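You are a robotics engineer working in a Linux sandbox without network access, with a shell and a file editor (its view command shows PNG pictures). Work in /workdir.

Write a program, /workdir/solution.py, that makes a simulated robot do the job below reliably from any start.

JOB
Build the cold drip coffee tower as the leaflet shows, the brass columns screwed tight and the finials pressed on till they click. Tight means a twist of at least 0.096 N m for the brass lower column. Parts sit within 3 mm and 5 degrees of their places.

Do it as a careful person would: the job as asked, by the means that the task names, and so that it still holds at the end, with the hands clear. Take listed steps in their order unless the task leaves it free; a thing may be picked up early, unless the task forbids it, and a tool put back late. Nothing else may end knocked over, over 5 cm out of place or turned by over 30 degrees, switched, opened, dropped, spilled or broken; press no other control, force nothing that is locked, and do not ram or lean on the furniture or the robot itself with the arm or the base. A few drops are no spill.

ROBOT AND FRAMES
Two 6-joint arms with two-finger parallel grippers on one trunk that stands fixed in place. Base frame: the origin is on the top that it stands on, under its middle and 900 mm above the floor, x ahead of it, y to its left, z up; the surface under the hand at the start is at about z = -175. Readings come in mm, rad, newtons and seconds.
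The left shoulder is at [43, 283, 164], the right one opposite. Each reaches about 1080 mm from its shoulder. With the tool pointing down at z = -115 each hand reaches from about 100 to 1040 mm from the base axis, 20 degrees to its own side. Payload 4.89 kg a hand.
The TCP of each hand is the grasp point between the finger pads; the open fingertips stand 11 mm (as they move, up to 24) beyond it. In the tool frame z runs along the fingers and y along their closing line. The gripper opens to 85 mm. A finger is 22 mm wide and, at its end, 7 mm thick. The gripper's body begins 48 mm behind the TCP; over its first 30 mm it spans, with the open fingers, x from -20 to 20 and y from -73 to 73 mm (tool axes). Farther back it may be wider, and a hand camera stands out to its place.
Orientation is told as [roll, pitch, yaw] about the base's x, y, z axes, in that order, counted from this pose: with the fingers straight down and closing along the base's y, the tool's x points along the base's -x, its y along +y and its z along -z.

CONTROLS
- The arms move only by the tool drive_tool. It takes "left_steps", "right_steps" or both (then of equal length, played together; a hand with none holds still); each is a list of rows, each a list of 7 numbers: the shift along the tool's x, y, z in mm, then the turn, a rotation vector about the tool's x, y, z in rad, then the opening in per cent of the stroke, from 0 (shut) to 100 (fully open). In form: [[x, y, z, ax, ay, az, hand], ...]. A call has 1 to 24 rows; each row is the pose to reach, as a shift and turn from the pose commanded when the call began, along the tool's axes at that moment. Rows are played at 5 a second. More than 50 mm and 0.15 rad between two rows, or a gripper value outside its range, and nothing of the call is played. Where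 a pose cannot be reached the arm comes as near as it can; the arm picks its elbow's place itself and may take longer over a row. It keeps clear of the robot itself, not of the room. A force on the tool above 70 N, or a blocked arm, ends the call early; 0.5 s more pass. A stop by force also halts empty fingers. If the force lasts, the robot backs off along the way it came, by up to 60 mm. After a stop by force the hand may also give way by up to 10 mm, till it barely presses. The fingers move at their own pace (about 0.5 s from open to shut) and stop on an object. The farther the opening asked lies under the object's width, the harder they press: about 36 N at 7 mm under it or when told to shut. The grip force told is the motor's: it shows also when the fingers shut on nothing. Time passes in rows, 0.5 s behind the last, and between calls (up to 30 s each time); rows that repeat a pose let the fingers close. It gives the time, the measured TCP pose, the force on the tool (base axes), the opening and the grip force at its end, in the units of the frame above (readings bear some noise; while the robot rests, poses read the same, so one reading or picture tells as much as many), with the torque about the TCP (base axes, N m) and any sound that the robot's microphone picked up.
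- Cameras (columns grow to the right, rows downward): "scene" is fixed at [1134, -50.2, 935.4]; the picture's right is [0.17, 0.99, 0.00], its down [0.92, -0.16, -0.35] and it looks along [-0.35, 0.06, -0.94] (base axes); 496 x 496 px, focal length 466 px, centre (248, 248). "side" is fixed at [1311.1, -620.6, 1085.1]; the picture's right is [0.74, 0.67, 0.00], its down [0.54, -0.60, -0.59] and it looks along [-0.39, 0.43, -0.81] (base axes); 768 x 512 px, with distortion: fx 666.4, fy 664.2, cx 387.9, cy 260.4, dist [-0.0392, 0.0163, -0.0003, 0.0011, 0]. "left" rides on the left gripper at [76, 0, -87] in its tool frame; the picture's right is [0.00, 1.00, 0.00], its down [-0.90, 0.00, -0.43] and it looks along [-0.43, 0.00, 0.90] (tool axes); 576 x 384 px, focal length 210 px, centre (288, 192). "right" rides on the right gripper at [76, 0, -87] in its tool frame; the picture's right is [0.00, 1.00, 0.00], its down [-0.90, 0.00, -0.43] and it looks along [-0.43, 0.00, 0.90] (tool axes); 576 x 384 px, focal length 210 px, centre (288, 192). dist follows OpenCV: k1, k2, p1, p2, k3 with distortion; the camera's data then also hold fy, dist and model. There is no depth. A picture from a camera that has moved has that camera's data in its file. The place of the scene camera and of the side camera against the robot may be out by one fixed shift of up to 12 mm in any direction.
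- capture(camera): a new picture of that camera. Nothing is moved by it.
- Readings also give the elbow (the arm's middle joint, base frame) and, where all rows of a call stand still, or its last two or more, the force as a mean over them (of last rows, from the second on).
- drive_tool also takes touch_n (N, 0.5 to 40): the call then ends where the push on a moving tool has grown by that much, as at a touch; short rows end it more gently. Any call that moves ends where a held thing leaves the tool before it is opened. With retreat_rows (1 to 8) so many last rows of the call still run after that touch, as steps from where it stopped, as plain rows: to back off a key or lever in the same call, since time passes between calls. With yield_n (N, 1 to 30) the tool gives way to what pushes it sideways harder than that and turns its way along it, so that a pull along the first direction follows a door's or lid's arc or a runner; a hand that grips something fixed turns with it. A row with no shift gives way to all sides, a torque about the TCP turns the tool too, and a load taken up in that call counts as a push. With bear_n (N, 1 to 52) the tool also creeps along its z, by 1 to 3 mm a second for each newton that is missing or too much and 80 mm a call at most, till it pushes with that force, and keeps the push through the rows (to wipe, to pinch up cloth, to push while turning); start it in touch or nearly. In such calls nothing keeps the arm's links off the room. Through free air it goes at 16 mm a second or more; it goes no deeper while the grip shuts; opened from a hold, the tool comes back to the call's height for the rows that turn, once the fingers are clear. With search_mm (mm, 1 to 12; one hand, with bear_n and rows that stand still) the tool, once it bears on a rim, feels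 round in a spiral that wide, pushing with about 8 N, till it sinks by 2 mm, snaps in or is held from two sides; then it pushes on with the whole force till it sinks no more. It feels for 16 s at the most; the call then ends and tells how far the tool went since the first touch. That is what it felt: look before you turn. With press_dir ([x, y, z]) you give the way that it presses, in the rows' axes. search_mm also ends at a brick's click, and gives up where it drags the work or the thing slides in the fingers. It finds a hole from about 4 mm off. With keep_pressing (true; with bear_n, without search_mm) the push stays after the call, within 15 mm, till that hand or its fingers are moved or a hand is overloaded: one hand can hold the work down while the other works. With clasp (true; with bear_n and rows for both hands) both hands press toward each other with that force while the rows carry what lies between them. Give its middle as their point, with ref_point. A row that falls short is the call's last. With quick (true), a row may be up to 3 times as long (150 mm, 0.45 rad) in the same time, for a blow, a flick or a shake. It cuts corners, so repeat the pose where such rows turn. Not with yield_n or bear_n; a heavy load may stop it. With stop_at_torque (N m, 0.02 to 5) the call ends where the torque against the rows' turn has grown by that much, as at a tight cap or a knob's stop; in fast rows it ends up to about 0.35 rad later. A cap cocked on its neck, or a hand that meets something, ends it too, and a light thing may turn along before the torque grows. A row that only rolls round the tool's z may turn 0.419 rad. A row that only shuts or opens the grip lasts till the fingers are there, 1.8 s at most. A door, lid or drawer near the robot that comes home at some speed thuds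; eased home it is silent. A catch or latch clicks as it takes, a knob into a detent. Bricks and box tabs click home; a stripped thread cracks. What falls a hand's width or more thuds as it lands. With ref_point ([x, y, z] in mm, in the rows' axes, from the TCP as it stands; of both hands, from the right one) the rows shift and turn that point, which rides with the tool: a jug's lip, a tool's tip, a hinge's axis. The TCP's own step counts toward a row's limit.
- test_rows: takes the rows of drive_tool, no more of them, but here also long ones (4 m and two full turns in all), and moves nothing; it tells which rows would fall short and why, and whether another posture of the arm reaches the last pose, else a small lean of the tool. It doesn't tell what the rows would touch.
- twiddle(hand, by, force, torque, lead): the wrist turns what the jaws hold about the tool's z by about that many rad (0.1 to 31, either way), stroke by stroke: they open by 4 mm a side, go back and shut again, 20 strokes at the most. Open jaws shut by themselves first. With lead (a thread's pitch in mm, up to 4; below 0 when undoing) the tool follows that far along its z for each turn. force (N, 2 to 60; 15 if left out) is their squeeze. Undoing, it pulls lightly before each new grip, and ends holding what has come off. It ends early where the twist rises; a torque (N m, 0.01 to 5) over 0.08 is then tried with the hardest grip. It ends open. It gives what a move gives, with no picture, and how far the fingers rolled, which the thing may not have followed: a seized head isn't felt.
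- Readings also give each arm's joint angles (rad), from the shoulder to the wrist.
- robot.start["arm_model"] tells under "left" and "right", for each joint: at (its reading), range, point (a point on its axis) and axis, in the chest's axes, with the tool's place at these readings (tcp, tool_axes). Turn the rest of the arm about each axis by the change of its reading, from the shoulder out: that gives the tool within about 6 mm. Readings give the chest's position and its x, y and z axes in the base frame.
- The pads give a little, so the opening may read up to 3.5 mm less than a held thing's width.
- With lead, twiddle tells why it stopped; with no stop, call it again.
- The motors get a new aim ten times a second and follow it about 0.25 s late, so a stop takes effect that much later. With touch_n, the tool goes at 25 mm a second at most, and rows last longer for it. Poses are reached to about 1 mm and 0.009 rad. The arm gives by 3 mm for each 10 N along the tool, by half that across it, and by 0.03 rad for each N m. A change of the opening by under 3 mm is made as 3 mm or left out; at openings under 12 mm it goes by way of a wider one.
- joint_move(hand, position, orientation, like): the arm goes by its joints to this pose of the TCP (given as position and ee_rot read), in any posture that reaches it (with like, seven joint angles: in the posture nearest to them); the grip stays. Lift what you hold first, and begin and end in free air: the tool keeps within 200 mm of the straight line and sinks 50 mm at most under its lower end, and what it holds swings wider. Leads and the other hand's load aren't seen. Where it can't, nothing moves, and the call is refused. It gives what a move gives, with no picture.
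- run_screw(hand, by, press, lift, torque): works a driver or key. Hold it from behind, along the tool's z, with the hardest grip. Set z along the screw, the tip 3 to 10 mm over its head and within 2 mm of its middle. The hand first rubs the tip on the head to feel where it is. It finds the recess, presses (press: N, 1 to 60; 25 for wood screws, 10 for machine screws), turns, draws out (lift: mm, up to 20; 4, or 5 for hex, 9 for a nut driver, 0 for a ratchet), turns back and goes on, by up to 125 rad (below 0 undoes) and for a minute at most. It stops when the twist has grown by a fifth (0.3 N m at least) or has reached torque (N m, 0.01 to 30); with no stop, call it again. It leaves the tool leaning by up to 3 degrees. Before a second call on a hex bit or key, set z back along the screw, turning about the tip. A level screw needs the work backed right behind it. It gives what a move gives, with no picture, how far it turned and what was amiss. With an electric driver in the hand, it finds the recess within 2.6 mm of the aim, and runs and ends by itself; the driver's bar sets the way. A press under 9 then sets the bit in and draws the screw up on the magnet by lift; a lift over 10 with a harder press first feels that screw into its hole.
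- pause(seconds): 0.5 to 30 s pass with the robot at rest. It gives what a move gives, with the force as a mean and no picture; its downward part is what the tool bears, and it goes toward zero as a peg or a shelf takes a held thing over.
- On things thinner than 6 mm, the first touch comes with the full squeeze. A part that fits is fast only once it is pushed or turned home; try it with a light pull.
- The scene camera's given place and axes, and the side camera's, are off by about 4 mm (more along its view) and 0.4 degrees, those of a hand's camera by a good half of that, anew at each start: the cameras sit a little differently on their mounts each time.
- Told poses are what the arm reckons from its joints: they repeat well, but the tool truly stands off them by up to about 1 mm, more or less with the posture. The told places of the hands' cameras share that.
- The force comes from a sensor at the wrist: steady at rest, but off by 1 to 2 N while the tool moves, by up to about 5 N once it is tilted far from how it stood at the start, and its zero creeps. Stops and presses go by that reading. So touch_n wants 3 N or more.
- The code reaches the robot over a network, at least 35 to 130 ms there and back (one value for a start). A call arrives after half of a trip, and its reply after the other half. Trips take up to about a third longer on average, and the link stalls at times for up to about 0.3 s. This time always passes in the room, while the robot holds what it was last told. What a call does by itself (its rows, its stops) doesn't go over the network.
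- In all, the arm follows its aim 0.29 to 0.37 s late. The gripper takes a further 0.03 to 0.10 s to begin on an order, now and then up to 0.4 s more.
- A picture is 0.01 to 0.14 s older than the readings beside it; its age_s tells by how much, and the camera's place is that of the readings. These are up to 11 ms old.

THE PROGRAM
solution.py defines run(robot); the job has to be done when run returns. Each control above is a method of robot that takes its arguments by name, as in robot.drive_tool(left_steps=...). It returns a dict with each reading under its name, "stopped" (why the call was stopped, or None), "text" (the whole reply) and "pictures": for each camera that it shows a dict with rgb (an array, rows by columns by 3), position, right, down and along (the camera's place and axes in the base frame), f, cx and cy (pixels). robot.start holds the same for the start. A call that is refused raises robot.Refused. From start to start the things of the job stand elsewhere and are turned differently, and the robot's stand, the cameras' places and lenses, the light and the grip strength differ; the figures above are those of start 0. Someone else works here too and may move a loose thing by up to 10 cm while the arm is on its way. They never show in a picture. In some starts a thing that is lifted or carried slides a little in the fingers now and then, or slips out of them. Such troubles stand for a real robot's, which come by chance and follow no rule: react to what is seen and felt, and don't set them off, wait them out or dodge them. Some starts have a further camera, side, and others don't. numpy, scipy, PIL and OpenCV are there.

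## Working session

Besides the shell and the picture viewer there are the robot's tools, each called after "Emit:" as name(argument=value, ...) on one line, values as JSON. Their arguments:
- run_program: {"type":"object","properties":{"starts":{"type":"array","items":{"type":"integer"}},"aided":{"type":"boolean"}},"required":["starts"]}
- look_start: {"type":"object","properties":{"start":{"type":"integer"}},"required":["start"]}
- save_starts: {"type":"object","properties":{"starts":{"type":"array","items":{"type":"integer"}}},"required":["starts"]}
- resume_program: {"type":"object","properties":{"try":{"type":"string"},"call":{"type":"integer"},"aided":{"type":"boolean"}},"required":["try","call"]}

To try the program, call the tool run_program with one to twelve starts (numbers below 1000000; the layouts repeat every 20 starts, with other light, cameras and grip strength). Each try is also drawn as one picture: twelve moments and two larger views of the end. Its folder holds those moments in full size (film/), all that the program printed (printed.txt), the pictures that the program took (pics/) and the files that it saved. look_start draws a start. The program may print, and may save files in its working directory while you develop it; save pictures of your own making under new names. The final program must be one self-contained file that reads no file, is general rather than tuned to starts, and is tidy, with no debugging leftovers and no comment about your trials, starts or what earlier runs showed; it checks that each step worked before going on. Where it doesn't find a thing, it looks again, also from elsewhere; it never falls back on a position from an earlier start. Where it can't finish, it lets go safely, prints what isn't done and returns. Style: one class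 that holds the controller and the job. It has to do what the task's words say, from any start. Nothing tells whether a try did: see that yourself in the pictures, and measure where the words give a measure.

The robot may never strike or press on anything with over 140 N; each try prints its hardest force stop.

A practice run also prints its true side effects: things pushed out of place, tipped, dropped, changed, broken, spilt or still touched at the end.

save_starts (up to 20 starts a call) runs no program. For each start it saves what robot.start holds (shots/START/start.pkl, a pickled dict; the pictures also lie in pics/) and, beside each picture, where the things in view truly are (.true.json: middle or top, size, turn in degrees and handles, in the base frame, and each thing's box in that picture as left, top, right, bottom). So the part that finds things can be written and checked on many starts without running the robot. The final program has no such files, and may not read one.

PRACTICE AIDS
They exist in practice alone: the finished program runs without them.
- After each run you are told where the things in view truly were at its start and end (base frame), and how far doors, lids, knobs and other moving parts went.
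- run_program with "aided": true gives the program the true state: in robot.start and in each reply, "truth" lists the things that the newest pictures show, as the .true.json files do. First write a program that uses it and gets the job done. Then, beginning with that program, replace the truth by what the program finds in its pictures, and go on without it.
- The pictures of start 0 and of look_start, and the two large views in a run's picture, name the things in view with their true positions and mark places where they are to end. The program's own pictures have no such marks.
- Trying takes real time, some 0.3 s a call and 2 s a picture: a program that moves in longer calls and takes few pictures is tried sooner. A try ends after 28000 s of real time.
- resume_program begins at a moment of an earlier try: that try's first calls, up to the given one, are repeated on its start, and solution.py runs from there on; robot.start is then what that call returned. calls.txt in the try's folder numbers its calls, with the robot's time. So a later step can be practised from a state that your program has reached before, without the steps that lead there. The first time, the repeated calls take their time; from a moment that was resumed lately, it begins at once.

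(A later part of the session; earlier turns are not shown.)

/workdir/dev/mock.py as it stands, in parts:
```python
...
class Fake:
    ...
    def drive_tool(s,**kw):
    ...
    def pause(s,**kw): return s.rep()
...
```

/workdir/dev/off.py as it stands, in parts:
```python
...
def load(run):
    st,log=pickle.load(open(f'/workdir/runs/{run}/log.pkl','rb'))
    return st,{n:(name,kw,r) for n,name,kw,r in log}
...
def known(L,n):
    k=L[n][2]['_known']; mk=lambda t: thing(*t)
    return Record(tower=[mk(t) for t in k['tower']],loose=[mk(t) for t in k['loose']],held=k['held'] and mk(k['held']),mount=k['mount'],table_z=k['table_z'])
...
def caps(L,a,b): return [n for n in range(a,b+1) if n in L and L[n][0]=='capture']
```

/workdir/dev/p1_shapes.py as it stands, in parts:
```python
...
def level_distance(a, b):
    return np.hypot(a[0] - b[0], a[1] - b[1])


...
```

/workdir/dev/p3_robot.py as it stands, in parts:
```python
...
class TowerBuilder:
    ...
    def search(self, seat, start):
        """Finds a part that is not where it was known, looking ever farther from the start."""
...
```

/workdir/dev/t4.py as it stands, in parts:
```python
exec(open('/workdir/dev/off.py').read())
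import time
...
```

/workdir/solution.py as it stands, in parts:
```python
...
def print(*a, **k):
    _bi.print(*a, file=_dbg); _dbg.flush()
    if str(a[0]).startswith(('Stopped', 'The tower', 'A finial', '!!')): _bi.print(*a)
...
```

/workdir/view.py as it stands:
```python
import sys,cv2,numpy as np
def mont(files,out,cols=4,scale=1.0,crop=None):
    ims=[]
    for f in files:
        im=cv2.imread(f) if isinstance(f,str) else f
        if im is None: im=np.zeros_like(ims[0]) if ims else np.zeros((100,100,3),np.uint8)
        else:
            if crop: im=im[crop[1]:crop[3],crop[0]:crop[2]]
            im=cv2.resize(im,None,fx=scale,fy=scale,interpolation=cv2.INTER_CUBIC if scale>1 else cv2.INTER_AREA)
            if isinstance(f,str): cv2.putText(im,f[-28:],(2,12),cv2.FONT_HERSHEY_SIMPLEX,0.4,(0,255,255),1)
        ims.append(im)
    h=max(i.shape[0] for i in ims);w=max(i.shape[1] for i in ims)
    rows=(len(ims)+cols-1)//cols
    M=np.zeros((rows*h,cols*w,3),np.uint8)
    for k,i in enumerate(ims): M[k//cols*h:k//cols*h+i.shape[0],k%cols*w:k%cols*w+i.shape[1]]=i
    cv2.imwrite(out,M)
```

View /workdir/v/a.png

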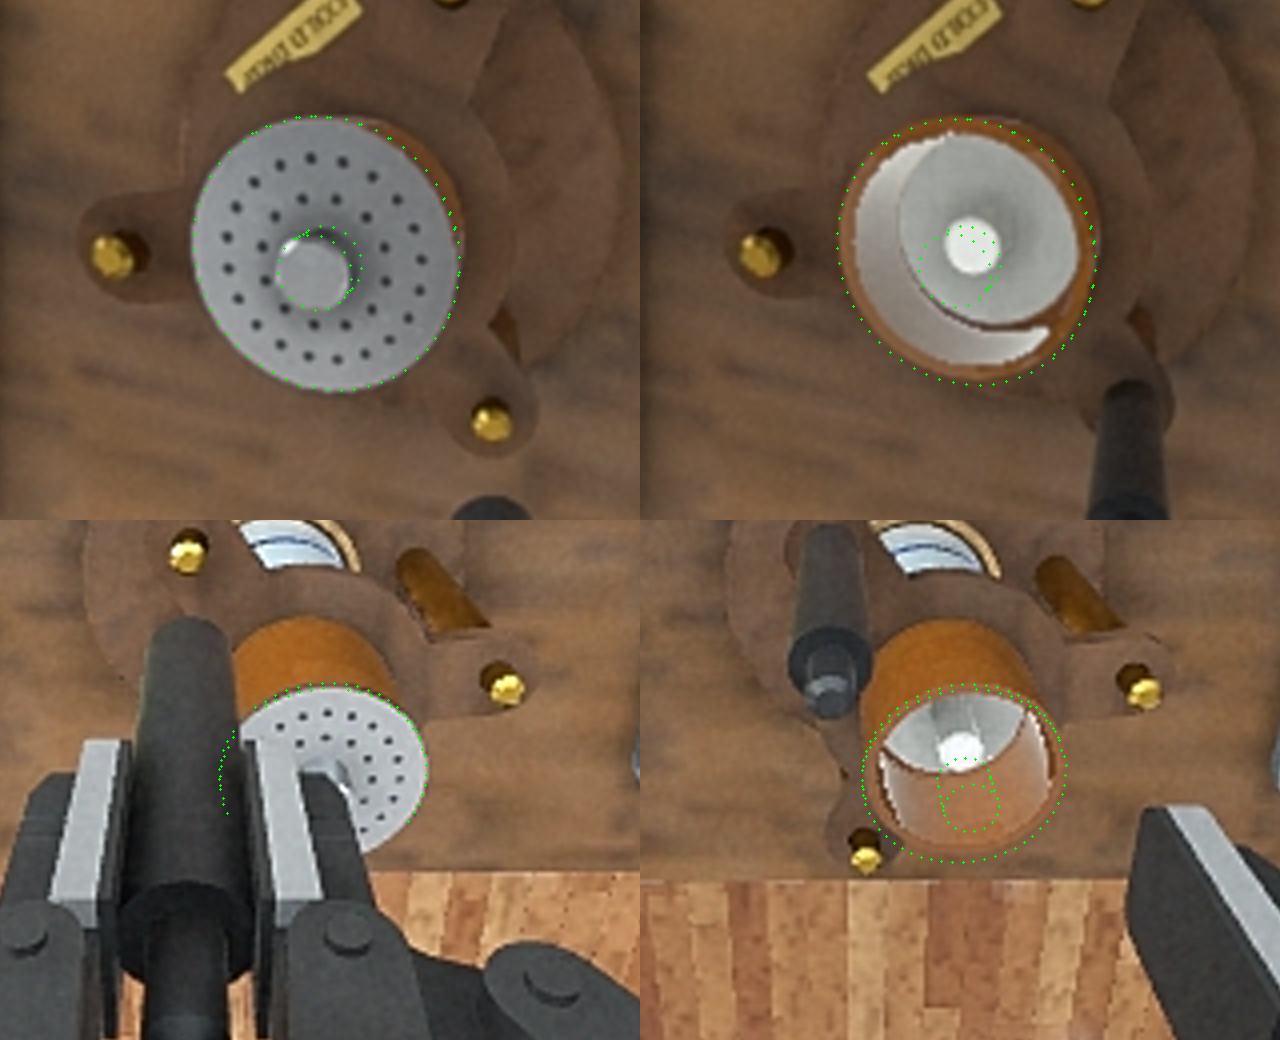

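```bash
cd /workdir; cp solution.py /tmp/sol017.py; python3 - <<'EOF'
import pickle
st,log=pickle.load(open('runs/017_start200/log.pkl','rb'))
for n,name,kw,r in log:
    if 205<=n<=210: print(n,r['t'],name,{k:(v if not k.endswith('steps') else [[round(x,2) for x in row] for row in v[-1:]]) for k,v in kw.items()})
calls={n:kw for n,name,kw,r in log if 205<=n<=210}
open('solution.py','w').write('''
CALLS=%r
def show(tag,r):
    out=[]
    for t in r.get('truth',[]):
        if any(k in t['name'] for k in ('spreader','cup','shelf','black','filter')) and abs(t['centre'][1]+30)<120:
            out.append('%%s %%s %%s'%%(t['name'].split()[-1][:4],t['centre'],t.get('turn',t.get('yaw_deg'))))
    print(tag,r['t'],r.get('heard'),r['right_wrist_force'],' | '.join(out))
def run(robot):
    print(robot.start['truth'][0])
    show('start',robot.start)
    for n in (207,208,209):
        show(n,robot.drive_tool(**CALLS[n]))
'''%calls)
EOF
cat shots/0/pics/*scene.true.json | head -c 700
```

```text
205 598.9 drive_tool {'right_steps': [[-0.06, -0.5, -0.0, 0.0, 0.0, 0.0, 0.0]]}
206 602.0 drive_tool {'right_steps': [[0.0, -0.0, 57.87, 0.0, 0.0, -0.0, 0.0]], 'touch_n': 5}
207 604.8 drive_tool {'right_steps': [[-0.0, -0.0, 19.3, -0.0, -0.0, -0.0, 0.0]], 'touch_n': 4}
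208 605.9 drive_tool {'right_steps': [[0.0, 0.0, 0.0, -0.0, -0.0, 0.0, 32.47]]}
209 607.8 drive_tool {'right_steps': [[0.0, 0.0, -57.57, -0.0, -0.0, 0.0, 32.47]]}
210 609.6 drive_tool {'right_steps': [[0.0, 0.0, -25.0, -0.0, -0.0, 0.0, 100.0]]}
{"time_s": 0.0, "things": [{"name": "coffee tower base", "centre": [669.0, -48.0, -159.0], "size": [164.0, 164.0, 32.0], "yaw": -40.0, "tilt": 0, "foot_top_z": [-175.0, -143.0], "box": [184, 200, 248, 260]}, {"name": "small coffee carafe", "centre": [641.0, 337.0, -138.0], "size": [59.0, 59.0, 65.0], "yaw": 87.0, "tilt": 0, "foot_top_z": [-171.0, -106.0], "box": [347, 181, 373, 207]}, {"name": "carafe funnel", "centre": [732.0, -371.0, -161.0], "size": [45.0, 45.0, 20.0], "yaw": -78.0, "tilt": 0, "foot_top_z": [-171.0, -151.0], "box": [80, 262, 100, 282]}, {"name": "black upper column", "centre": [675.0, -425.0, -122.0], "size": [18.0, 18.0, 97.0], "yaw": 90.0, "tilt": 0, "foot_top_z": [-171
```

Emit:
resume_program(try="017_start200", call=206, aided=true)

```text
start 200: the program ran to its end; ended at 608 s after 3 calls; force stops 0; side effects: none; picture: runs/018_start200/film.png
truly, at the start (base frame, mm): coffee tower base middle [669.0, -48.0, -159.0], turned -40.0 degrees; small coffee carafe middle [641.0, 337.0, -138.0], turned 87.0 degrees; carafe funnel middle [732.0, -371.0, -161.0], turned -78.0 degrees; black upper column middle [675.0, -425.0, -122.0], turned 90.0 degrees; black upper column middle [675.0, -340.0, -122.0], turned 90.0 degrees; black upper column middle [675.0, -255.0, -122.0], turned 90.0 degrees; walnut tower shelf middle [647.0, 197.0, -155.0], turned 87.0 degrees; walnut tower shelf middle [798.0, 298.0, -155.0], turned 87.0 degrees; amber grounds cup middle [716.0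, 333.0, -141.0], turned 87.0 degrees; white filter disc middle [820.0, -425.0, -155.0], turned 90.0 degrees; steel drip spreader middle [820.0, -340.0, -159.0], turned 90.0 degrees; blue water chamber middle [775.0, 159.0, -136.0], turned 87.0 degrees; red drip valve middle [848.0, 155.0, -149.0], turned 87.0 degrees; walnut chamber lid middle [820.0, -255.0, -158.0], turned 90.0 degrees; brass lower column middle [605.0, -425.0, -113.0], turned 90.0 degrees; brass lower column middle [605.0, -340.0, -113.0], turned 90.0 degrees
truly, at the end (base frame, mm): coffee tower base middle [670.0, -48.0, -159.0], turned -40.0 degrees; small coffee carafe middle [670.0, -49.0, -122.0], turned 77.0 degrees; carafe funnel middle [670.0, -48.0, -88.0], turned -95.0 degrees; black upper column middle [675.0, -425.0, -122.0], turned 90.0 degrees; black upper column middle [675.0, -340.0, -122.0], turned 90.0 degrees; black upper column middle [709.0, -2.0, -3.0], turned 96.0 degrees; walnut tower shelf middle [654.0, -46.0, -56.0], turned 80.0 degrees; walnut tower shelf middle [798.0, 298.0, -155.0], turned 87.0 degrees; amber grounds cup middle [670.0, -49.0, -36.0], turned 116.0 degrees; white filter disc middle [670.0, -49.0, -32.0], turned 124.0 degrees; steel drip spreader middle [887.0, 16.0, -163.0], turned 76.0 degrees; blue water chamber middle [775.0, 159.0, -136.0], turned 87.0 degrees; red drip valve middle [848.0, 155.0, -149.0], turned 87.0 degrees; walnut chamber lid middle [820.0, -255.0, -158.0], turned 90.0 degrees; brass lower column middle [690.0, -105.0, -97.0], turned 95.0 degrees; brass lower column middle [611.0, -38.0, -97.0], turned 98.0 degrees
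{'name': 'coffee tower base', 'centre': [670.0, -48.0, -159.0], 'size': [164.0, 164.0, 32.0], 'yaw': -40.0, 'tilt': 0, 'foot_top_z': [-175.0, -143.0]}
start 602.0 None [-0.6, -0.1, 0.1] colu [708.0, -2.0, 17.0] None | shel [655.0, -46.0, -56.0] None | cup [670.0, -48.0, -36.0] None | disc [670.0, -48.0, -32.0] None | spre [671.0, -48.0, -1.0] None
207 604.8 None [0.2, -0.1, -0.1] colu [708.0, -3.0, -2.0] None | shel [655.0, -46.0, -56.0] None | cup [670.0, -48.0, -36.0] None | disc [670.0, -48.0, -32.0] None | spre [670.0, -48.0, -1.0] None
208 605.9 None [-0.3, -0.3, -0.4] colu [708.0, -3.0, -3.0] None | shel [654.0, -46.0, -56.0] None | cup [670.0, -49.0, -36.0] None | disc [670.0, -49.0, -32.0] None | spre [738.0, -76.0, -117.0] None
209 607.8 thud [-0.4, 0.1, -0.2] colu [709.0, -2.0, -3.0] None | shel [654.0, -46.0, -56.0] None | cup [670.0, -49.0, -36.0] None | disc [670.0, -49.0, -32.0] None | spre [887.0, 16.0, -163.0] None
```

```bash
cd /workdir; cat > solution.py <<'EOF'
import numpy as np
def st(r):
    out={}
    for t in r.get('truth',[]):
        k=t['name'].split()[-1][:4]
        if k in ('spre','cup','disc','shel','colu') and abs(t['centre'][1]+30)<120 and 'brass' not in t['name']:
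            out[k]=t['centre']+[t['yaw'],t['tilt']]
    return out
def run(robot):
    last=[st(robot.start)]; z=[robot.start['right_position'][2]]; f=open('exp.txt','w')
    def go(tag,dz,op,n=1,**kw):
        r=robot.drive_tool(right_steps=[[0,0,dz*(k+1)/n,0,0,0,op] for k in range(n)],**kw)
        s=st(r); ch={k:np.subtract(s[k],last[0][k]).tolist() for k in s if k in last[0] and k!='colu' and np.abs(np.subtract(s[k],last[0][k])).max()>1}
        print(tag,r['t'],r['right_position'][2],r['right_wrist_force'][2],s.get('colu'),ch or '',r.get('heard') or '',file=f,flush=True); last[0]=s
        if 'spre' not in s or s['spre'][2]<-20: raise RuntimeError('flung at '+tag)
        return r
    try:
        go('down',19.3,0,10)
        go('seat',1.6,0,2)
        go('open',0,32.5); 
        for i in range(150):
            go('%d grip'%i,0,0); go('%d lift'%i,-3,0,2)
            robot.pause(seconds=3)
            if i%2==0:
                go('%d A-lower'%i,2,0,2); go('%d A-open'%i,0,32.5); go('%d A-back'%i,1,32.5)
            else:
                go('%d B-lower'%i,3.6,0,4); go('%d B-open'%i,0,32.5); go('%d B-back'%i,-0.6,32.5)
    except RuntimeError as e: print(e)
EOF
```

```text
(no output)
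```

Emit:
resume_program(try="017_start200", call=206, aided=true)

```text
start 200: the program ran to its end; ended at 607 s after 3 calls; force stops 0; side effects: none; picture: runs/019_start200/film.png
truly, at the start (base frame, mm): coffee tower base middle [669.0, -48.0, -159.0], turned -40.0 degrees; small coffee carafe middle [641.0, 337.0, -138.0], turned 87.0 degrees; carafe funnel middle [732.0, -371.0, -161.0], turned -78.0 degrees; black upper column middle [675.0, -425.0, -122.0], turned 90.0 degrees; black upper column middle [675.0, -340.0, -122.0], turned 90.0 degrees; black upper column middle [675.0, -255.0, -122.0], turned 90.0 degrees; walnut tower shelf middle [647.0, 197.0, -155.0], turned 87.0 degrees; walnut tower shelf middle [798.0, 298.0, -155.0], turned 87.0 degrees; amber grounds cup middle [716.0, 333.0, -141.0], turned 87.0 degrees; white filter disc middle [820.0, -425.0, -155.0], turned 90.0 degrees; steel drip spreader middle [820.0, -340.0, -159.0], turned 90.0 degrees; blue water chamber middle [775.0, 159.0, -136.0], turned 87.0 degrees; red drip valve middle [848.0, 155.0, -149.0], turned 87.0 degrees; walnut chamber lid middle [820.0, -255.0, -158.0], turned 90.0 degrees; brass lower column middle [605.0, -425.0, -113.0], turned 90.0 degrees; brass lower column middle [605.0, -340.0, -113.0], turned 90.0 degrees
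truly, at the end (base frame, mm): coffee tower base middle [670.0, -48.0, -159.0], turned -40.0 degrees; small coffee carafe middle [670.0, -49.0, -122.0], turned 77.0 degrees; carafe funnel middle [670.0, -48.0, -88.0], turned -95.0 degrees; black upper column middle [675.0, -425.0, -122.0], turned 90.0 degrees; black upper column middle [675.0, -340.0, -122.0], turned 90.0 degrees; black upper column middle [709.0, -3.0, -3.0], turned 116.0 degrees; walnut tower shelf middle [655.0, -46.0, -56.0], turned 80.0 degrees; walnut tower shelf middle [798.0, 298.0, -155.0], turned 87.0 degrees; amber grounds cup middle [670.0, -49.0, -36.0], turned 109.0 degrees; white filter disc middle [669.0, -49.0, -32.0], turned 124.0 degrees; steel drip spreader middle [878.0, -31.0, -161.0], turned -107.0 degrees; blue water chamber middle [775.0, 159.0, -136.0], turned 87.0 degrees; red drip valve middle [848.0, 155.0, -149.0], turned 87.0 degrees; walnut chamber lid middle [820.0, -255.0, -158.0], turned 90.0 degrees; brass lower column middle [690.0, -105.0, -97.0], turned 96.0 degrees; brass lower column middle [611.0, -38.0, -97.0], turned 98.0 degrees
flung at open
```

```bash
cd /workdir; cat runs/019_start200/exp.txt; ls runs/019_start200 runs/019_start200/film
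```

```text
down 604.8 20.5 0.0 [708.0, -3.0, -2.0, 105.0, 0]  
seat 605.9 19.3 0.2 [708.0, -2.0, -3.0, 105.0, 0]  
open 607.0 19.2 0.1 [709.0, -3.0, -3.0, 116.0, 0] {'cup': [0.0, -1.0, 0.0, 21.0, 0.0], 'disc': [-1.0, -1.0, 0.0, 34.0, 0.0], 'spre': [202.0, 20.0, -159.0, -208.0, 146.0]} thud
runs/019_start200:
calls.txt
exp.txt
film
film.png
printed.txt
solution.py

runs/019_start200/film:
00_0s.png
01_24s.png
02_40s.png
03_61s.png
04_86s.png
05_160s.png
06_194s.png
07_292s.png
08_404s.png
09_477s.png
10_532s.png
11_607s.png
```

```bash
cd /workdir; cat > /tmp/exphead.py <<'EOF'
import numpy as np
def st(r):
    out={}
    for t in r.get('truth',[]):
        k=t['name'].split()[-1][:4]
        if k in ('spre','cup','disc','shel','colu') and abs(t['centre'][1]+30)<120 and 'brass' not in t['name']:
            out[k]=t['centre']+[t['yaw'],t['tilt']]
    return out
def run(robot):
    last=[st(robot.start)]
    def go(tag,dz,op,n=1,rot=0,**kw):
        r=robot.drive_tool(right_steps=[[0,0,dz*(k+1)/n,0,0,rot*(k+1)/n,op/.85] for k in range(n)],**kw)
        s=st(r); ch={k:np.subtract(s[k],last[0][k]).tolist() for k in s if k in last[0] and k!='colu' and np.abs(np.subtract(s[k],last[0][k])).max()>0}
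        print(tag,r['t'],r['right_position'][2],r['right_wrist_force'],r['right_gripper_width'],s.get('colu'),ch or '',r.get('heard') or '',flush=True); last[0]=s
        return r
EOF
cat /tmp/exphead.py > solution.py; cat >> solution.py <<'EOF'
    go('down',19.3,0,10)
    for k in range(3): go('wait',0,0,5)
    for w in (16,19.5,23,26.5,30,34): go('open %s'%w,0,w,3)
EOF
```

```text
(no output)
```

Emit:
resume_program(try="017_start200", call=206, aided=true)

```text
start 200: the program ran to its end; ended at 619 s after 10 calls; force stops 0; side effects: none; picture: runs/020_start200/film.png
truly, at the start (base frame, mm): coffee tower base middle [669.0, -48.0, -159.0], turned -40.0 degrees; small coffee carafe middle [641.0, 337.0, -138.0], turned 87.0 degrees; carafe funnel middle [732.0, -371.0, -161.0], turned -78.0 degrees; black upper column middle [675.0, -425.0, -122.0], turned 90.0 degrees; black upper column middle [675.0, -340.0, -122.0], turned 90.0 degrees; black upper column middle [675.0, -255.0, -122.0], turned 90.0 degrees; walnut tower shelf middle [647.0, 197.0, -155.0], turned 87.0 degrees; walnut tower shelf middle [798.0, 298.0, -155.0], turned 87.0 degrees; amber grounds cup middle [716.0, 333.0, -141.0], turned 87.0 degrees; white filter disc middle [820.0, -425.0, -155.0], turned 90.0 degrees; steel drip spreader middle [820.0, -340.0, -159.0], turned 90.0 degrees; blue water chamber middle [775.0, 159.0, -136.0], turned 87.0 degrees; red drip valve middle [848.0, 155.0, -149.0], turned 87.0 degrees; walnut chamber lid middle [820.0, -255.0, -158.0], turned 90.0 degrees; brass lower column middle [605.0, -425.0, -113.0], turned 90.0 degrees; brass lower column middle [605.0, -340.0, -113.0], turned 90.0 degrees
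truly, at the end (base frame, mm): coffee tower base middle [670.0, -48.0, -159.0], turned -40.0 degrees; small coffee carafe middle [671.0, -49.0, -122.0], turned 77.0 degrees; carafe funnel middle [670.0, -48.0, -88.0], turned -95.0 degrees; black upper column middle [675.0, -425.0, -122.0], turned 90.0 degrees; black upper column middle [675.0, -340.0, -122.0], turned 90.0 degrees; black upper column middle [708.0, -2.0, -3.0], turned 105.0 degrees; walnut tower shelf middle [655.0, -46.0, -56.0], turned 80.0 degrees; walnut tower shelf middle [798.0, 298.0, -155.0], turned 87.0 degrees; amber grounds cup middle [671.0, -48.0, -36.0], turned 94.0 degrees; white filter disc middle [671.0, -49.0, -32.0], turned 103.0 degrees; steel drip spreader middle [681.0, -56.0, 5.0], turned 129.0 degrees; blue water chamber middle [775.0, 159.0, -136.0], turned 87.0 degrees; red drip valve middle [848.0, 155.0, -149.0], turned 87.0 degrees; walnut chamber lid middle [820.0, -255.0, -158.0], turned 90.0 degrees; brass lower column middle [690.0, -105.0, -97.0], turned 94.0 degrees; brass lower column middle [611.0, -38.0, -97.0], turned 94.0 degrees
down 604.8 20.5 [0.0, -0.3, 0.0] 18.0 [708.0, -3.0, -2.0, 105.0, 0] {'spre': [-1.0, 0.0, 0.0, 0.0, 0.0]} 
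wait 606.5 20.5 [-0.1, -0.4, -0.1] 18.0 [708.0, -2.0, -2.0, 105.0, 0]  
wait 608.2 20.5 [-0.2, -0.4, 0.0] 18.0 [708.0, -2.0, -2.0, 105.0, 0] {'cup': [1.0, 0.0, 0.0, 6.0, 0.0], 'spre': [11.0, -8.0, 6.0, 39.0, 0.0]} 
wait 610.0 20.5 [-0.1, -0.2, -0.1] 18.0 [708.0, -2.0, -2.0, 105.0, 0]  
open 16 612.0 20.5 [-0.3, -0.3, 0.3] 18.0 [708.0, -2.0, -3.0, 105.0, 0]  
open 19.5 613.3 20.5 [-0.3, -0.2, 0.0] 19.6 [708.0, -2.0, -3.0, 105.0, 0]  
open 23 614.7 20.5 [-0.3, -0.2, 0.3] 22.8 [708.0, -2.0, -3.0, 105.0, 0]  
open 26.5 616.0 20.5 [-0.3, -0.2, 0.3] 26.8 [708.0, -2.0, -3.0, 105.0, 0]  
open 30 617.3 20.5 [-0.5, -0.2, 0.1] 29.5 [708.0, -2.0, -3.0, 105.0, 0]  
open 34 618.8 20.5 [-0.3, -0.1, 0.1] 33.6 [708.0, -2.0, -3.0, 105.0, 0]
```

```bash
cd /workdir; cat /tmp/exphead.py > solution.py; cat >> solution.py <<'EOF'
    for k in range(8): go('wait',0,0,24)
    for k in range(10):
        go('down',1.93,0,1); go('wait',0,0,24)
    for k in range(4): go('wait',0,0,24)
EOF
```

```text
(no output)
```

Emit:
resume_program(try="017_start200", call=206, aided=true)

```text
start 200: the program ran to its end; ended at 733 s after 32 calls; force stops 0; side effects: ct upper2 is still touched; picture: runs/021_start200/film.png
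truly, at the start (base frame, mm): coffee tower base middle [669.0, -48.0, -159.0], turned -40.0 degrees; small coffee carafe middle [641.0, 337.0, -138.0], turned 87.0 degrees; carafe funnel middle [732.0, -371.0, -161.0], turned -78.0 degrees; black upper column middle [675.0, -425.0, -122.0], turned 90.0 degrees; black upper column middle [675.0, -340.0, -122.0], turned 90.0 degrees; black upper column middle [675.0, -255.0, -122.0], turned 90.0 degrees; walnut tower shelf middle [647.0, 197.0, -155.0], turned 87.0 degrees; walnut tower shelf middle [798.0, 298.0, -155.0], turned 87.0 degrees; amber grounds cup middle [716.0, 333.0, -141.0], turned 87.0 degrees; white filter disc middle [820.0, -425.0, -155.0], turned 90.0 degrees; steel drip spreader middle [820.0, -340.0, -159.0], turned 90.0 degrees; blue water chamber middle [775.0, 159.0, -136.0], turned 87.0 degrees; red drip valve middle [848.0, 155.0, -149.0], turned 87.0 degrees; walnut chamber lid middle [820.0, -255.0, -158.0], turned 90.0 degrees; brass lower column middle [605.0, -425.0, -113.0], turned 90.0 degrees; brass lower column middle [605.0, -340.0, -113.0], turned 90.0 degrees
truly, at the end (base frame, mm): coffee tower base middle [670.0, -48.0, -159.0], turned -40.0 degrees; small coffee carafe middle [671.0, -49.0, -122.0], turned 77.0 degrees; carafe funnel middle [670.0, -48.0, -88.0], turned -95.0 degrees; black upper column middle [675.0, -425.0, -122.0], turned 90.0 degrees; black upper column middle [675.0, -340.0, -122.0], turned 90.0 degrees; black upper column middle [708.0, -2.0, -2.0], turned 105.0 degrees; walnut tower shelf middle [655.0, -46.0, -56.0], turned 80.0 degrees; walnut tower shelf middle [798.0, 298.0, -155.0], turned 87.0 degrees; amber grounds cup middle [670.0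, -48.0, -36.0], turned 88.0 degrees; steel drip spreader middle [671.0, -48.0, -1.0], turned 90.0 degrees; blue water chamber middle [775.0, 159.0, -136.0], turned 87.0 degrees; red drip valve middle [848.0, 155.0, -149.0], turned 87.0 degrees; walnut chamber lid middle [820.0, -255.0, -158.0], turned 90.0 degrees; brass lower column middle [690.0, -105.0, -97.0], turned 95.0 degrees; brass lower column middle [611.0, -38.0, -97.0], turned 97.0 degrees; brass lower column middle [709.0, -2.0, -97.0], turned 102.0 degrees
wait 607.6 40.2 [-0.3, -0.2, 0.0] 18.0 [708.0, -2.0, 17.0, 105.0, 0]  
wait 613.1 40.2 [-0.4, -0.1, 0.0] 18.0 [708.0, -2.0, 17.0, 105.0, 0]  
wait 618.6 40.2 [-0.5, -0.2, 0.1] 18.0 [708.0, -2.0, 17.0, 105.0, 0]  
wait 624.1 40.2 [-0.4, -0.2, 0.0] 18.0 [708.0, -2.0, 17.0, 105.0, 0]  
wait 629.7 40.2 [-0.3, -0.2, 0.0] 18.0 [708.0, -2.0, 17.0, 105.0, 0]  
wait 635.2 40.2 [-0.5, -0.3, 0.0] 18.0 [708.0, -2.0, 17.0, 105.0, 0]  
wait 640.7 40.2 [-0.3, -0.2, 0.0] 18.0 [708.0, -2.0, 17.0, 105.0, 0]  
wait 646.3 40.2 [-0.5, -0.3, 0.0] 18.0 [708.0, -2.0, 17.0, 105.0, 0]  
down 647.2 38.1 [-0.4, 0.0, 0.2] 18.0 [708.0, -2.0, 15.0, 105.0, 0]  
wait 652.7 38.2 [-0.2, -0.2, 0.1] 18.0 [708.0, -2.0, 15.0, 105.0, 0]  
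down 653.6 35.6 [-0.1, -0.1, -0.2] 18.0 [708.0, -2.0, 13.0, 105.0, 0]  
wait 659.2 35.7 [-0.1, -0.3, -0.4] 18.0 [708.0, -2.0, 13.0, 105.0, 0]  
down 660.1 34.0 [-0.5, -0.2, -0.1] 18.0 [708.0, -2.0, 11.0, 105.0, 0]  
wait 665.6 33.9 [-0.5, -0.2, 0.1] 18.0 [708.0, -2.0, 11.0, 105.0, 0]  
down 666.5 32.2 [-0.4, -0.4, -0.1] 18.0 [708.0, -2.0, 9.0, 105.0, 0]  
wait 672.1 32.1 [-0.3, -0.4, 0.1] 18.0 [708.0, -2.0, 9.0, 105.0, 0]  
down 673.0 30.3 [-0.3, -0.5, 0.2] 18.0 [708.0, -2.0, 7.0, 105.0, 0]  
wait 678.5 30.3 [-0.5, -0.5, 0.1] 18.0 [708.0, -2.0, 7.0, 105.0, 0]  
down 679.5 28.3 [-0.6, -0.4, 0.0] 18.0 [708.0, -2.0, 5.0, 105.0, 0]  
wait 685.0 28.3 [-0.8, -0.4, 0.2] 18.0 [708.0, -2.0, 5.0, 105.0, 0]  
down 685.9 26.3 [-0.3, -0.1, 0.3] 18.0 [708.0, -2.0, 4.0, 105.0, 0]  
wait 691.4 26.3 [-0.3, -0.1, 0.2] 18.0 [708.0, -2.0, 3.0, 105.0, 0]  
down 692.4 24.7 [-0.3, -0.1, -0.1] 18.0 [708.0, -2.0, 2.0, 105.0, 0]  
wait 697.9 24.6 [-0.2, -0.3, -0.1] 18.0 [708.0, -2.0, 2.0, 105.0, 0]  
down 698.8 23.0 [-0.2, -0.1, 0.1] 18.0 [708.0, -2.0, 0.0, 105.0, 0]  
wait 704.3 23.0 [-0.4, 0.0, -0.1] 18.0 [708.0, -2.0, 0.0, 105.0, 0]  
down 705.3 20.6 [-0.7, -0.3, 0.0] 18.0 [708.0, -2.0, -2.0, 105.0, 0]  
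wait 710.8 20.6 [-0.6, -0.1, 0.1] 18.0 [708.0, -2.0, -2.0, 105.0, 0]  
wait 716.3 20.6 [-0.7, -0.3, -0.1] 18.0 [708.0, -2.0, -2.0, 105.0, 0]  
wait 721.8 20.6 [-0.7, -0.2, 0.0] 18.0 [708.0, -2.0, -2.0, 105.0, 0]  
wait 727.4 20.6 [-0.8, -0.2, -0.2] 18.0 [708.0, -2.0, -2.0, 105.0, 0]  
wait 732.9 20.6 [-0.6, -0.3, 0.0] 18.0 [708.0, -2.0, -2.0, 105.0, 0]
```

```bash
cd /workdir; cp /tmp/sol017.py solution.py; cat > /tmp/kicks.py <<'EOF'
import pickle,glob,numpy as np,re,bisect
for f in sorted(glob.glob('/workdir/runs/01[0-4]*/log.pkl')):
    st,log=pickle.load(open(f,'rb'))
    if 'truth' not in st: continue
    steps=[(int(m.group(2)),int(m.group(1))) for m in re.finditer(r'--- step (\d+) .*? call (\d+)',open(f.replace('log.pkl','debug.txt')).read())]
    def step(n): 
        s=[b for a,b in steps if a<n]; return s[-1] if s else 0
    last={}; ev=[]
    for n,name,kw,r in log:
        k=step(n)
        for t in r.get('truth',[]):
            nm=t['name'].split()[-1]
            own={'cup':7,'disc':8,'spreader':9,'chamber':17,'valve':18,'lid':19,'carafe':4,'funnel':5}.get(nm)
            if own is None: continue
            v=np.array(t['centre']+[t['yaw']])
            if nm in last and k>own and last[nm][1]>own:
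                d=v-last[nm][0]; d[3]=(d[3]+180)%360-180
                if abs(d[3])>=3 or abs(d[2])>=2: ev.append('s%d#%d-%d %s%+d'%(k,last[nm][2],n,nm[:4],d[3]))
            last[nm]=(v,k,n)
    print(f.split('/')[-2],'to',steps[-1][1] if steps else 0,' '.join(ev[:9]))
EOF
python3 /tmp/kicks.py
```

```text
Traceback (most recent call last):
  File "/tmp/kicks.py", line 5, in <module>
    steps=[(int(m.group(2)),int(m.group(1))) for m in re.finditer(r'--- step (\d+) .*? call (\d+)',open(f.replace('log.pkl','debug.txt')).read())]
                                                                                                   ~~~~^^^^^^^^^^^^^^^^^^^^^^^^^^^^^^^^^^
FileNotFoundError: [Errno 2] No such file or directory: '/workdir/runs/010_start10/debug.txt'
```

```bash
cd /workdir; sed -i 's/01\[0-4\]/01[1-4]/' /tmp/kicks.py; python3 /tmp/kicks.py
```

```text
011_start104 to 19 
011_start113 to 19 
011_start115 to 2 
011_start116 to 3 
012_start120 to 14 
012_start121 to 8 
012_start122 to 4 
012_start123 to 15 
012_start124 to 16 
012_start125 to 13 
012_start126 to 8 
012_start127 to 19 
012_start128 to 10 
012_start129 to 7 
012_start130 to 14 
012_start131 to 3 
013_start132 to 17 
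013_start133 to 19 
013_start134 to 4 
013_start135 to 14 
013_start136 to 7 
013_start137 to 8 s8#395-396 cara+46 s8#395-396 funn+46 s8#395-396 cup+46
013_start138 to 8 
013_start139 to 19 
013_start140 to 19 
013_start141 to 13 s6#188-189 funn+10 s11#312-313 cup+18 s11#312-313 disc+11 s11#312-313 spre+120 s11#313-314 spre+10
013_start142 to 4 
013_start143 to 18 
014_start152 to 19 
014_start153 to 19 
014_start154 to 19 
014_start155 to 10 
014_start156 to 19 
014_start157 to 3 
014_start158 to 19 
014_start159 to 19 
014_start160 to 18 
014_start161 to 6 
014_start162 to 19 
014_start163 to 7 
```

```bash
cd /workdir; cat > /tmp/off2.py <<'EOF'
import pickle,glob,numpy as np,re
exec(open('/workdir/dev/off.py').read())
for f in sorted(glob.glob('/workdir/runs/01[347]*/log.pkl')):
    run=f.split('/')[-2]
    m=re.search(r'--- step 10 .*? call (\d+)',open(f.replace('log.pkl','debug.txt')).read())
    if not m: continue
    st,L=load(run); n0=int(m.group(1))
    ns=[n for n in caps(L,n0+1,n0+40) if L[n][1]['camera']!='scene']
    K=known(L,ns[0]); T={t.kind:t for t in K.tower}
    if 'spreader' not in T: continue
    c=T['cup'].p
    print(run,'spr-cup',(T['spreader'].p-c)[:2].round(1),'%.1f'%level_distance(T['spreader'].p,c),' filt-cup %.1f'%level_distance(T['filter'].p,c),' cup-shelf %.1f'%level_distance(T['shelf'].p,c),' cup-base %.1f'%level_distance(T['base'].p,c), '<<<' if run[-3:] in('141','200','206') else '')
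EOF
python3 /tmp/off2.py
```

```text
013_start132 spr-cup [-0.6  0. ] 0.6  filt-cup 0.8  cup-shelf 0.1  cup-base 0.6 
013_start133 spr-cup [-0.6  0.1] 0.6  filt-cup 0.5  cup-shelf 0.9  cup-base 0.5 
013_start135 spr-cup [-0.5  0.2] 0.6  filt-cup 0.2  cup-shelf 0.2  cup-base 0.3 
013_start139 spr-cup [-0.2 -0.4] 0.5  filt-cup 0.6  cup-shelf 0.6  cup-base 0.5 
013_start140 spr-cup [ 0.4 -0.4] 0.6  filt-cup 0.1  cup-shelf 0.4  cup-base 0.1 
013_start141 spr-cup [-0.2 -0.2] 0.3  filt-cup 0.6  cup-shelf 0.7  cup-base 0.0 <<<
013_start143 spr-cup [ 0.5 -0.3] 0.6  filt-cup 0.6  cup-shelf 0.4  cup-base 0.1 
014_start152 spr-cup [-0.3 -0.1] 0.3  filt-cup 0.3  cup-shelf 0.5  cup-base 0.3 
014_start153 spr-cup [-0.2 -0.1] 0.3  filt-cup 0.8  cup-shelf 0.3  cup-base 0.4 
014_start154 spr-cup [-0.2  0.6] 0.7  filt-cup 0.2  cup-shelf 0.4  cup-base 0.6 
014_start155 spr-cup [-0.7  0.5] 0.9  filt-cup 0.2  cup-shelf 0.8  cup-base 0.9 
014_start156 spr-cup [-0.3 -0.1] 0.3  filt-cup 1.1  cup-shelf 0.3  cup-base 0.1 
014_start158 spr-cup [-0.   0.1] 0.1  filt-cup 0.2  cup-shelf 0.5  cup-base 0.5 
014_start159 spr-cup [-0.3 -0.1] 0.3  filt-cup 0.5  cup-shelf 0.3  cup-base 0.6 
014_start160 spr-cup [ 0.1 -0.1] 0.2  filt-cup 0.7  cup-shelf 0.7  cup-base 0.1 
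014_start162 spr-cup [-0.7 -0. ] 0.7  filt-cup 0.3  cup-shelf 0.3  cup-base 0.6 
017_start200 spr-cup [0.1 0.1] 0.1  filt-cup 0.0  cup-shelf 0.5  cup-base 0.5 <<<
017_start201 spr-cup [-0.  0.] 0.0  filt-cup 0.6  cup-shelf 0.5  cup-base 0.1 
017_start202 spr-cup [-0.9 -0.4] 1.0  filt-cup 0.7  cup-shelf 0.7  cup-base 1.0 
017_start203 spr-cup [ 0.1 -0.8] 0.8  filt-cup 0.3  cup-shelf 0.9  cup-base 0.6 
017_start204 spr-cup [-0.1  0.1] 0.1  filt-cup 0.8  cup-shelf 0.3  cup-base 0.4 
017_start205 spr-cup [-0.9  0.3] 1.0  filt-cup 0.4  cup-shelf 0.4  cup-base 0.7 
017_start206 spr-cup [-0.5 -0.3] 0.6  filt-cup 0.3  cup-shelf 0.5  cup-base 0.4 <<<
017_start207 spr-cup [-0.6 -0.2] 0.7  filt-cup 0.5  cup-shelf 0.6  cup-base 0.7 
017_start208 spr-cup [-0.2  0.1] 0.2  filt-cup 0.1  cup-shelf 0.1  cup-base 0.2 
017_start209 spr-cup [-0.4 -0.1] 0.4  filt-cup 0.5  cup-shelf 0.2  cup-base 0.2 
017_start210 spr-cup [0.5 0.7] 0.8  filt-cup 0.8  cup-shelf 0.9  cup-base 0.6 
017_start211 spr-cup [-0.7  0. ] 0.7  filt-cup 0.8  cup-shelf 0.9  cup-base 0.7 
```

```bash
cd /workdir; cat > solution.py <<'EOF'
import numpy as np
def st(r):
    out={}
    for t in r.get('truth',[]):
        k=t['name'].split()[-1][:4]
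        if k in ('spre','cup','disc','shel','colu','base') and abs(t['centre'][1]+30)<120 and 'brass' not in t['name']:
            out[k]=t['centre']+[t['yaw'],t['tilt']]
    return out
def run(robot):
    last=[st(robot.start)]; f=open('exp.txt','w'); rng=np.random.default_rng(1)
    def go(tag,d,op,n=1,**kw):
        r=robot.drive_tool(right_steps=[[*(np.array(d)*(k+1)/n).tolist(),0,0,0,op] for k in range(n)],**kw)
        s=st(r); ch={k:np.subtract(s[k],last[0][k]).tolist() for k in s if k in last[0] and k!='colu' and np.abs(np.subtract(s[k],last[0][k])).max()>1}
        print(tag,r['t'],r['right_position'],r['right_wrist_force'],s.get('colu'),ch or '',r.get('heard') or '',file=f,flush=True); last[0]=s
        if 'spre' not in s or abs(s['spre'][2]+1)>2: raise RuntimeError('flung at '+tag)
        return r
    try:
        go('wait',[0,0,0],0,7)
        for i in range(60):
            d=np.append(rng.normal(0,0.4,2),0)
            go('%d shift'%i,d,0); go('%d down'%i,[0,0,19.3],0,10); go('%d wait'%i,[0,0,0],0,14); go('%d up'%i,[0,0,-19.3],0,4); go('%d back'%i,-d,0)
    except RuntimeError as e: print(e)
    print('cycles',i)
EOF
```

```text
(no output)
```

Emit:
resume_program(try="017_start200", call=206, aided=true)

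```text
start 200: the program ran to its end; ended at 631 s after 14 calls; force stops 0; side effects: ct upper2 is still touched; picture: runs/022_start200/film.png
truly, at the start (base frame, mm): coffee tower base middle [669.0, -48.0, -159.0], turned -40.0 degrees; small coffee carafe middle [641.0, 337.0, -138.0], turned 87.0 degrees; carafe funnel middle [732.0, -371.0, -161.0], turned -78.0 degrees; black upper column middle [675.0, -425.0, -122.0], turned 90.0 degrees; black upper column middle [675.0, -340.0, -122.0], turned 90.0 degrees; black upper column middle [675.0, -255.0, -122.0], turned 90.0 degrees; walnut tower shelf middle [647.0, 197.0, -155.0], turned 87.0 degrees; walnut tower shelf middle [798.0, 298.0, -155.0], turned 87.0 degrees; amber grounds cup middle [716.0, 333.0, -141.0], turned 87.0 degrees; white filter disc middle [820.0, -425.0, -155.0], turned 90.0 degrees; steel drip spreader middle [820.0, -340.0, -159.0], turned 90.0 degrees; blue water chamber middle [775.0, 159.0, -136.0], turned 87.0 degrees; red drip valve middle [848.0, 155.0, -149.0], turned 87.0 degrees; walnut chamber lid middle [820.0, -255.0, -158.0], turned 90.0 degrees; brass lower column middle [605.0, -425.0, -113.0], turned 90.0 degrees; brass lower column middle [605.0, -340.0, -113.0], turned 90.0 degrees
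truly, at the end (base frame, mm): coffee tower base middle [670.0, -48.0, -159.0], turned -40.0 degrees; small coffee carafe middle [671.0, -49.0, -122.0], turned 77.0 degrees; carafe funnel middle [670.0, -48.0, -88.0], turned -95.0 degrees; black upper column middle [675.0, -425.0, -122.0], turned 90.0 degrees; black upper column middle [675.0, -340.0, -122.0], turned 90.0 degrees; black upper column middle [708.0, -3.0, -2.0], turned 105.0 degrees; walnut tower shelf middle [656.0, -46.0, -56.0], turned 80.0 degrees; walnut tower shelf middle [798.0, 298.0, -155.0], turned 87.0 degrees; amber grounds cup middle [671.0, -48.0, -36.0], turned 108.0 degrees; white filter disc middle [672.0, -49.0, -32.0], turned 126.0 degrees; steel drip spreader middle [675.0, -141.0, -152.0], turned -173.0 degrees; blue water chamber middle [775.0, 159.0, -136.0], turned 87.0 degrees; red drip valve middle [848.0, 155.0, -149.0], turned 87.0 degrees; walnut chamber lid middle [820.0, -255.0, -158.0], turned 90.0 degrees; brass lower column middle [690.0, -105.0, -97.0], turned 96.0 degrees; brass lower column middle [611.0, -38.0, -97.0], turned 98.0 degrees
flung at 2 wait
cycles 2
```

```bash
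cd /workdir; ls; ls dev; wc -l dev/p*.py; cat dev/mk.sh; cat /tmp/v1.py
```

```text
dev
ex1.py
ex2.py
ex3.py
ex4.py
geo.py
lib0.py
pics
rect.py
runs
shots
solution.py
start0
v
view.py
base.pkl
devfoot.py
dims.py
dims2.py
dims3.py
mk.sh
mock.py
off.py
p1_old.txt
p1_shapes.py
p1_shapes_v013.txt
p1_v010.txt
p1_v012.txt
p1_v014.txt
p2_v010.txt
p2_v012.txt
p2_v014.txt
p2_vision.py
p2_vision_v013.txt
p3_old.txt
p3_robot.py
p3_robot_v013.txt
p3_v010.txt
p3_v012.txt
p3_v014.txt
scen.txt
sec.sh
t2.py
t3.py
t4.py
t5.py
t_cal.py
t_cal2.py
t_cent.py
t_detect.py
t_held.py
t_tray.py
t_tray2.py
  494 dev/p1_shapes.py
  350 dev/p2_vision.py
  840 dev/p3_robot.py
 1684 total
#!/bin/bash
# mk.sh [final | dev | resume RUN CALL]   (scenarios in scen.txt)
cd /workdir/dev
cat p1_shapes.py p2_vision.py p3_robot.py > ../solution.py
case "$1" in
 final) sed -i '/# DBG$/d' ../solution.py;;
 dev) printf "\n_N0 = 0\n_RESUME = None\n" >> ../solution.py; cat scen.txt devfoot.py >> ../solution.py;;
 resume) printf "\n_N0 = $3\n_RESUME = '/workdir/runs/$2/state$3.pkl'\n" >> ../solution.py; cat scen.txt devfoot.py >> ../solution.py;;
esac
python3 -c "import ast;ast.parse(open('../solution.py').read())"
exec(open('/workdir/dev/off.py').read())
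ims=[]
for run,ns in (('017_start200',(204,211)),('017_start206',(217,224))):
    st,L=load(run)
    for n in ns:
        K=known(L,n); v=kview(L,n); sp=[t for t in K.tower if t.kind=='spreader'][0]
        ims.append(overlay(v,[sp],K.tower,s=4,half=(80,65)))
        others=without(K.tower,sp); print(run,n,in_sight(v,sp,others),rated([v],sp,others).trust)
cv2.imwrite('/workdir/v/a.png',np.vstack([np.hstack(ims[:2]),np.hstack(ims[2:])]))
```

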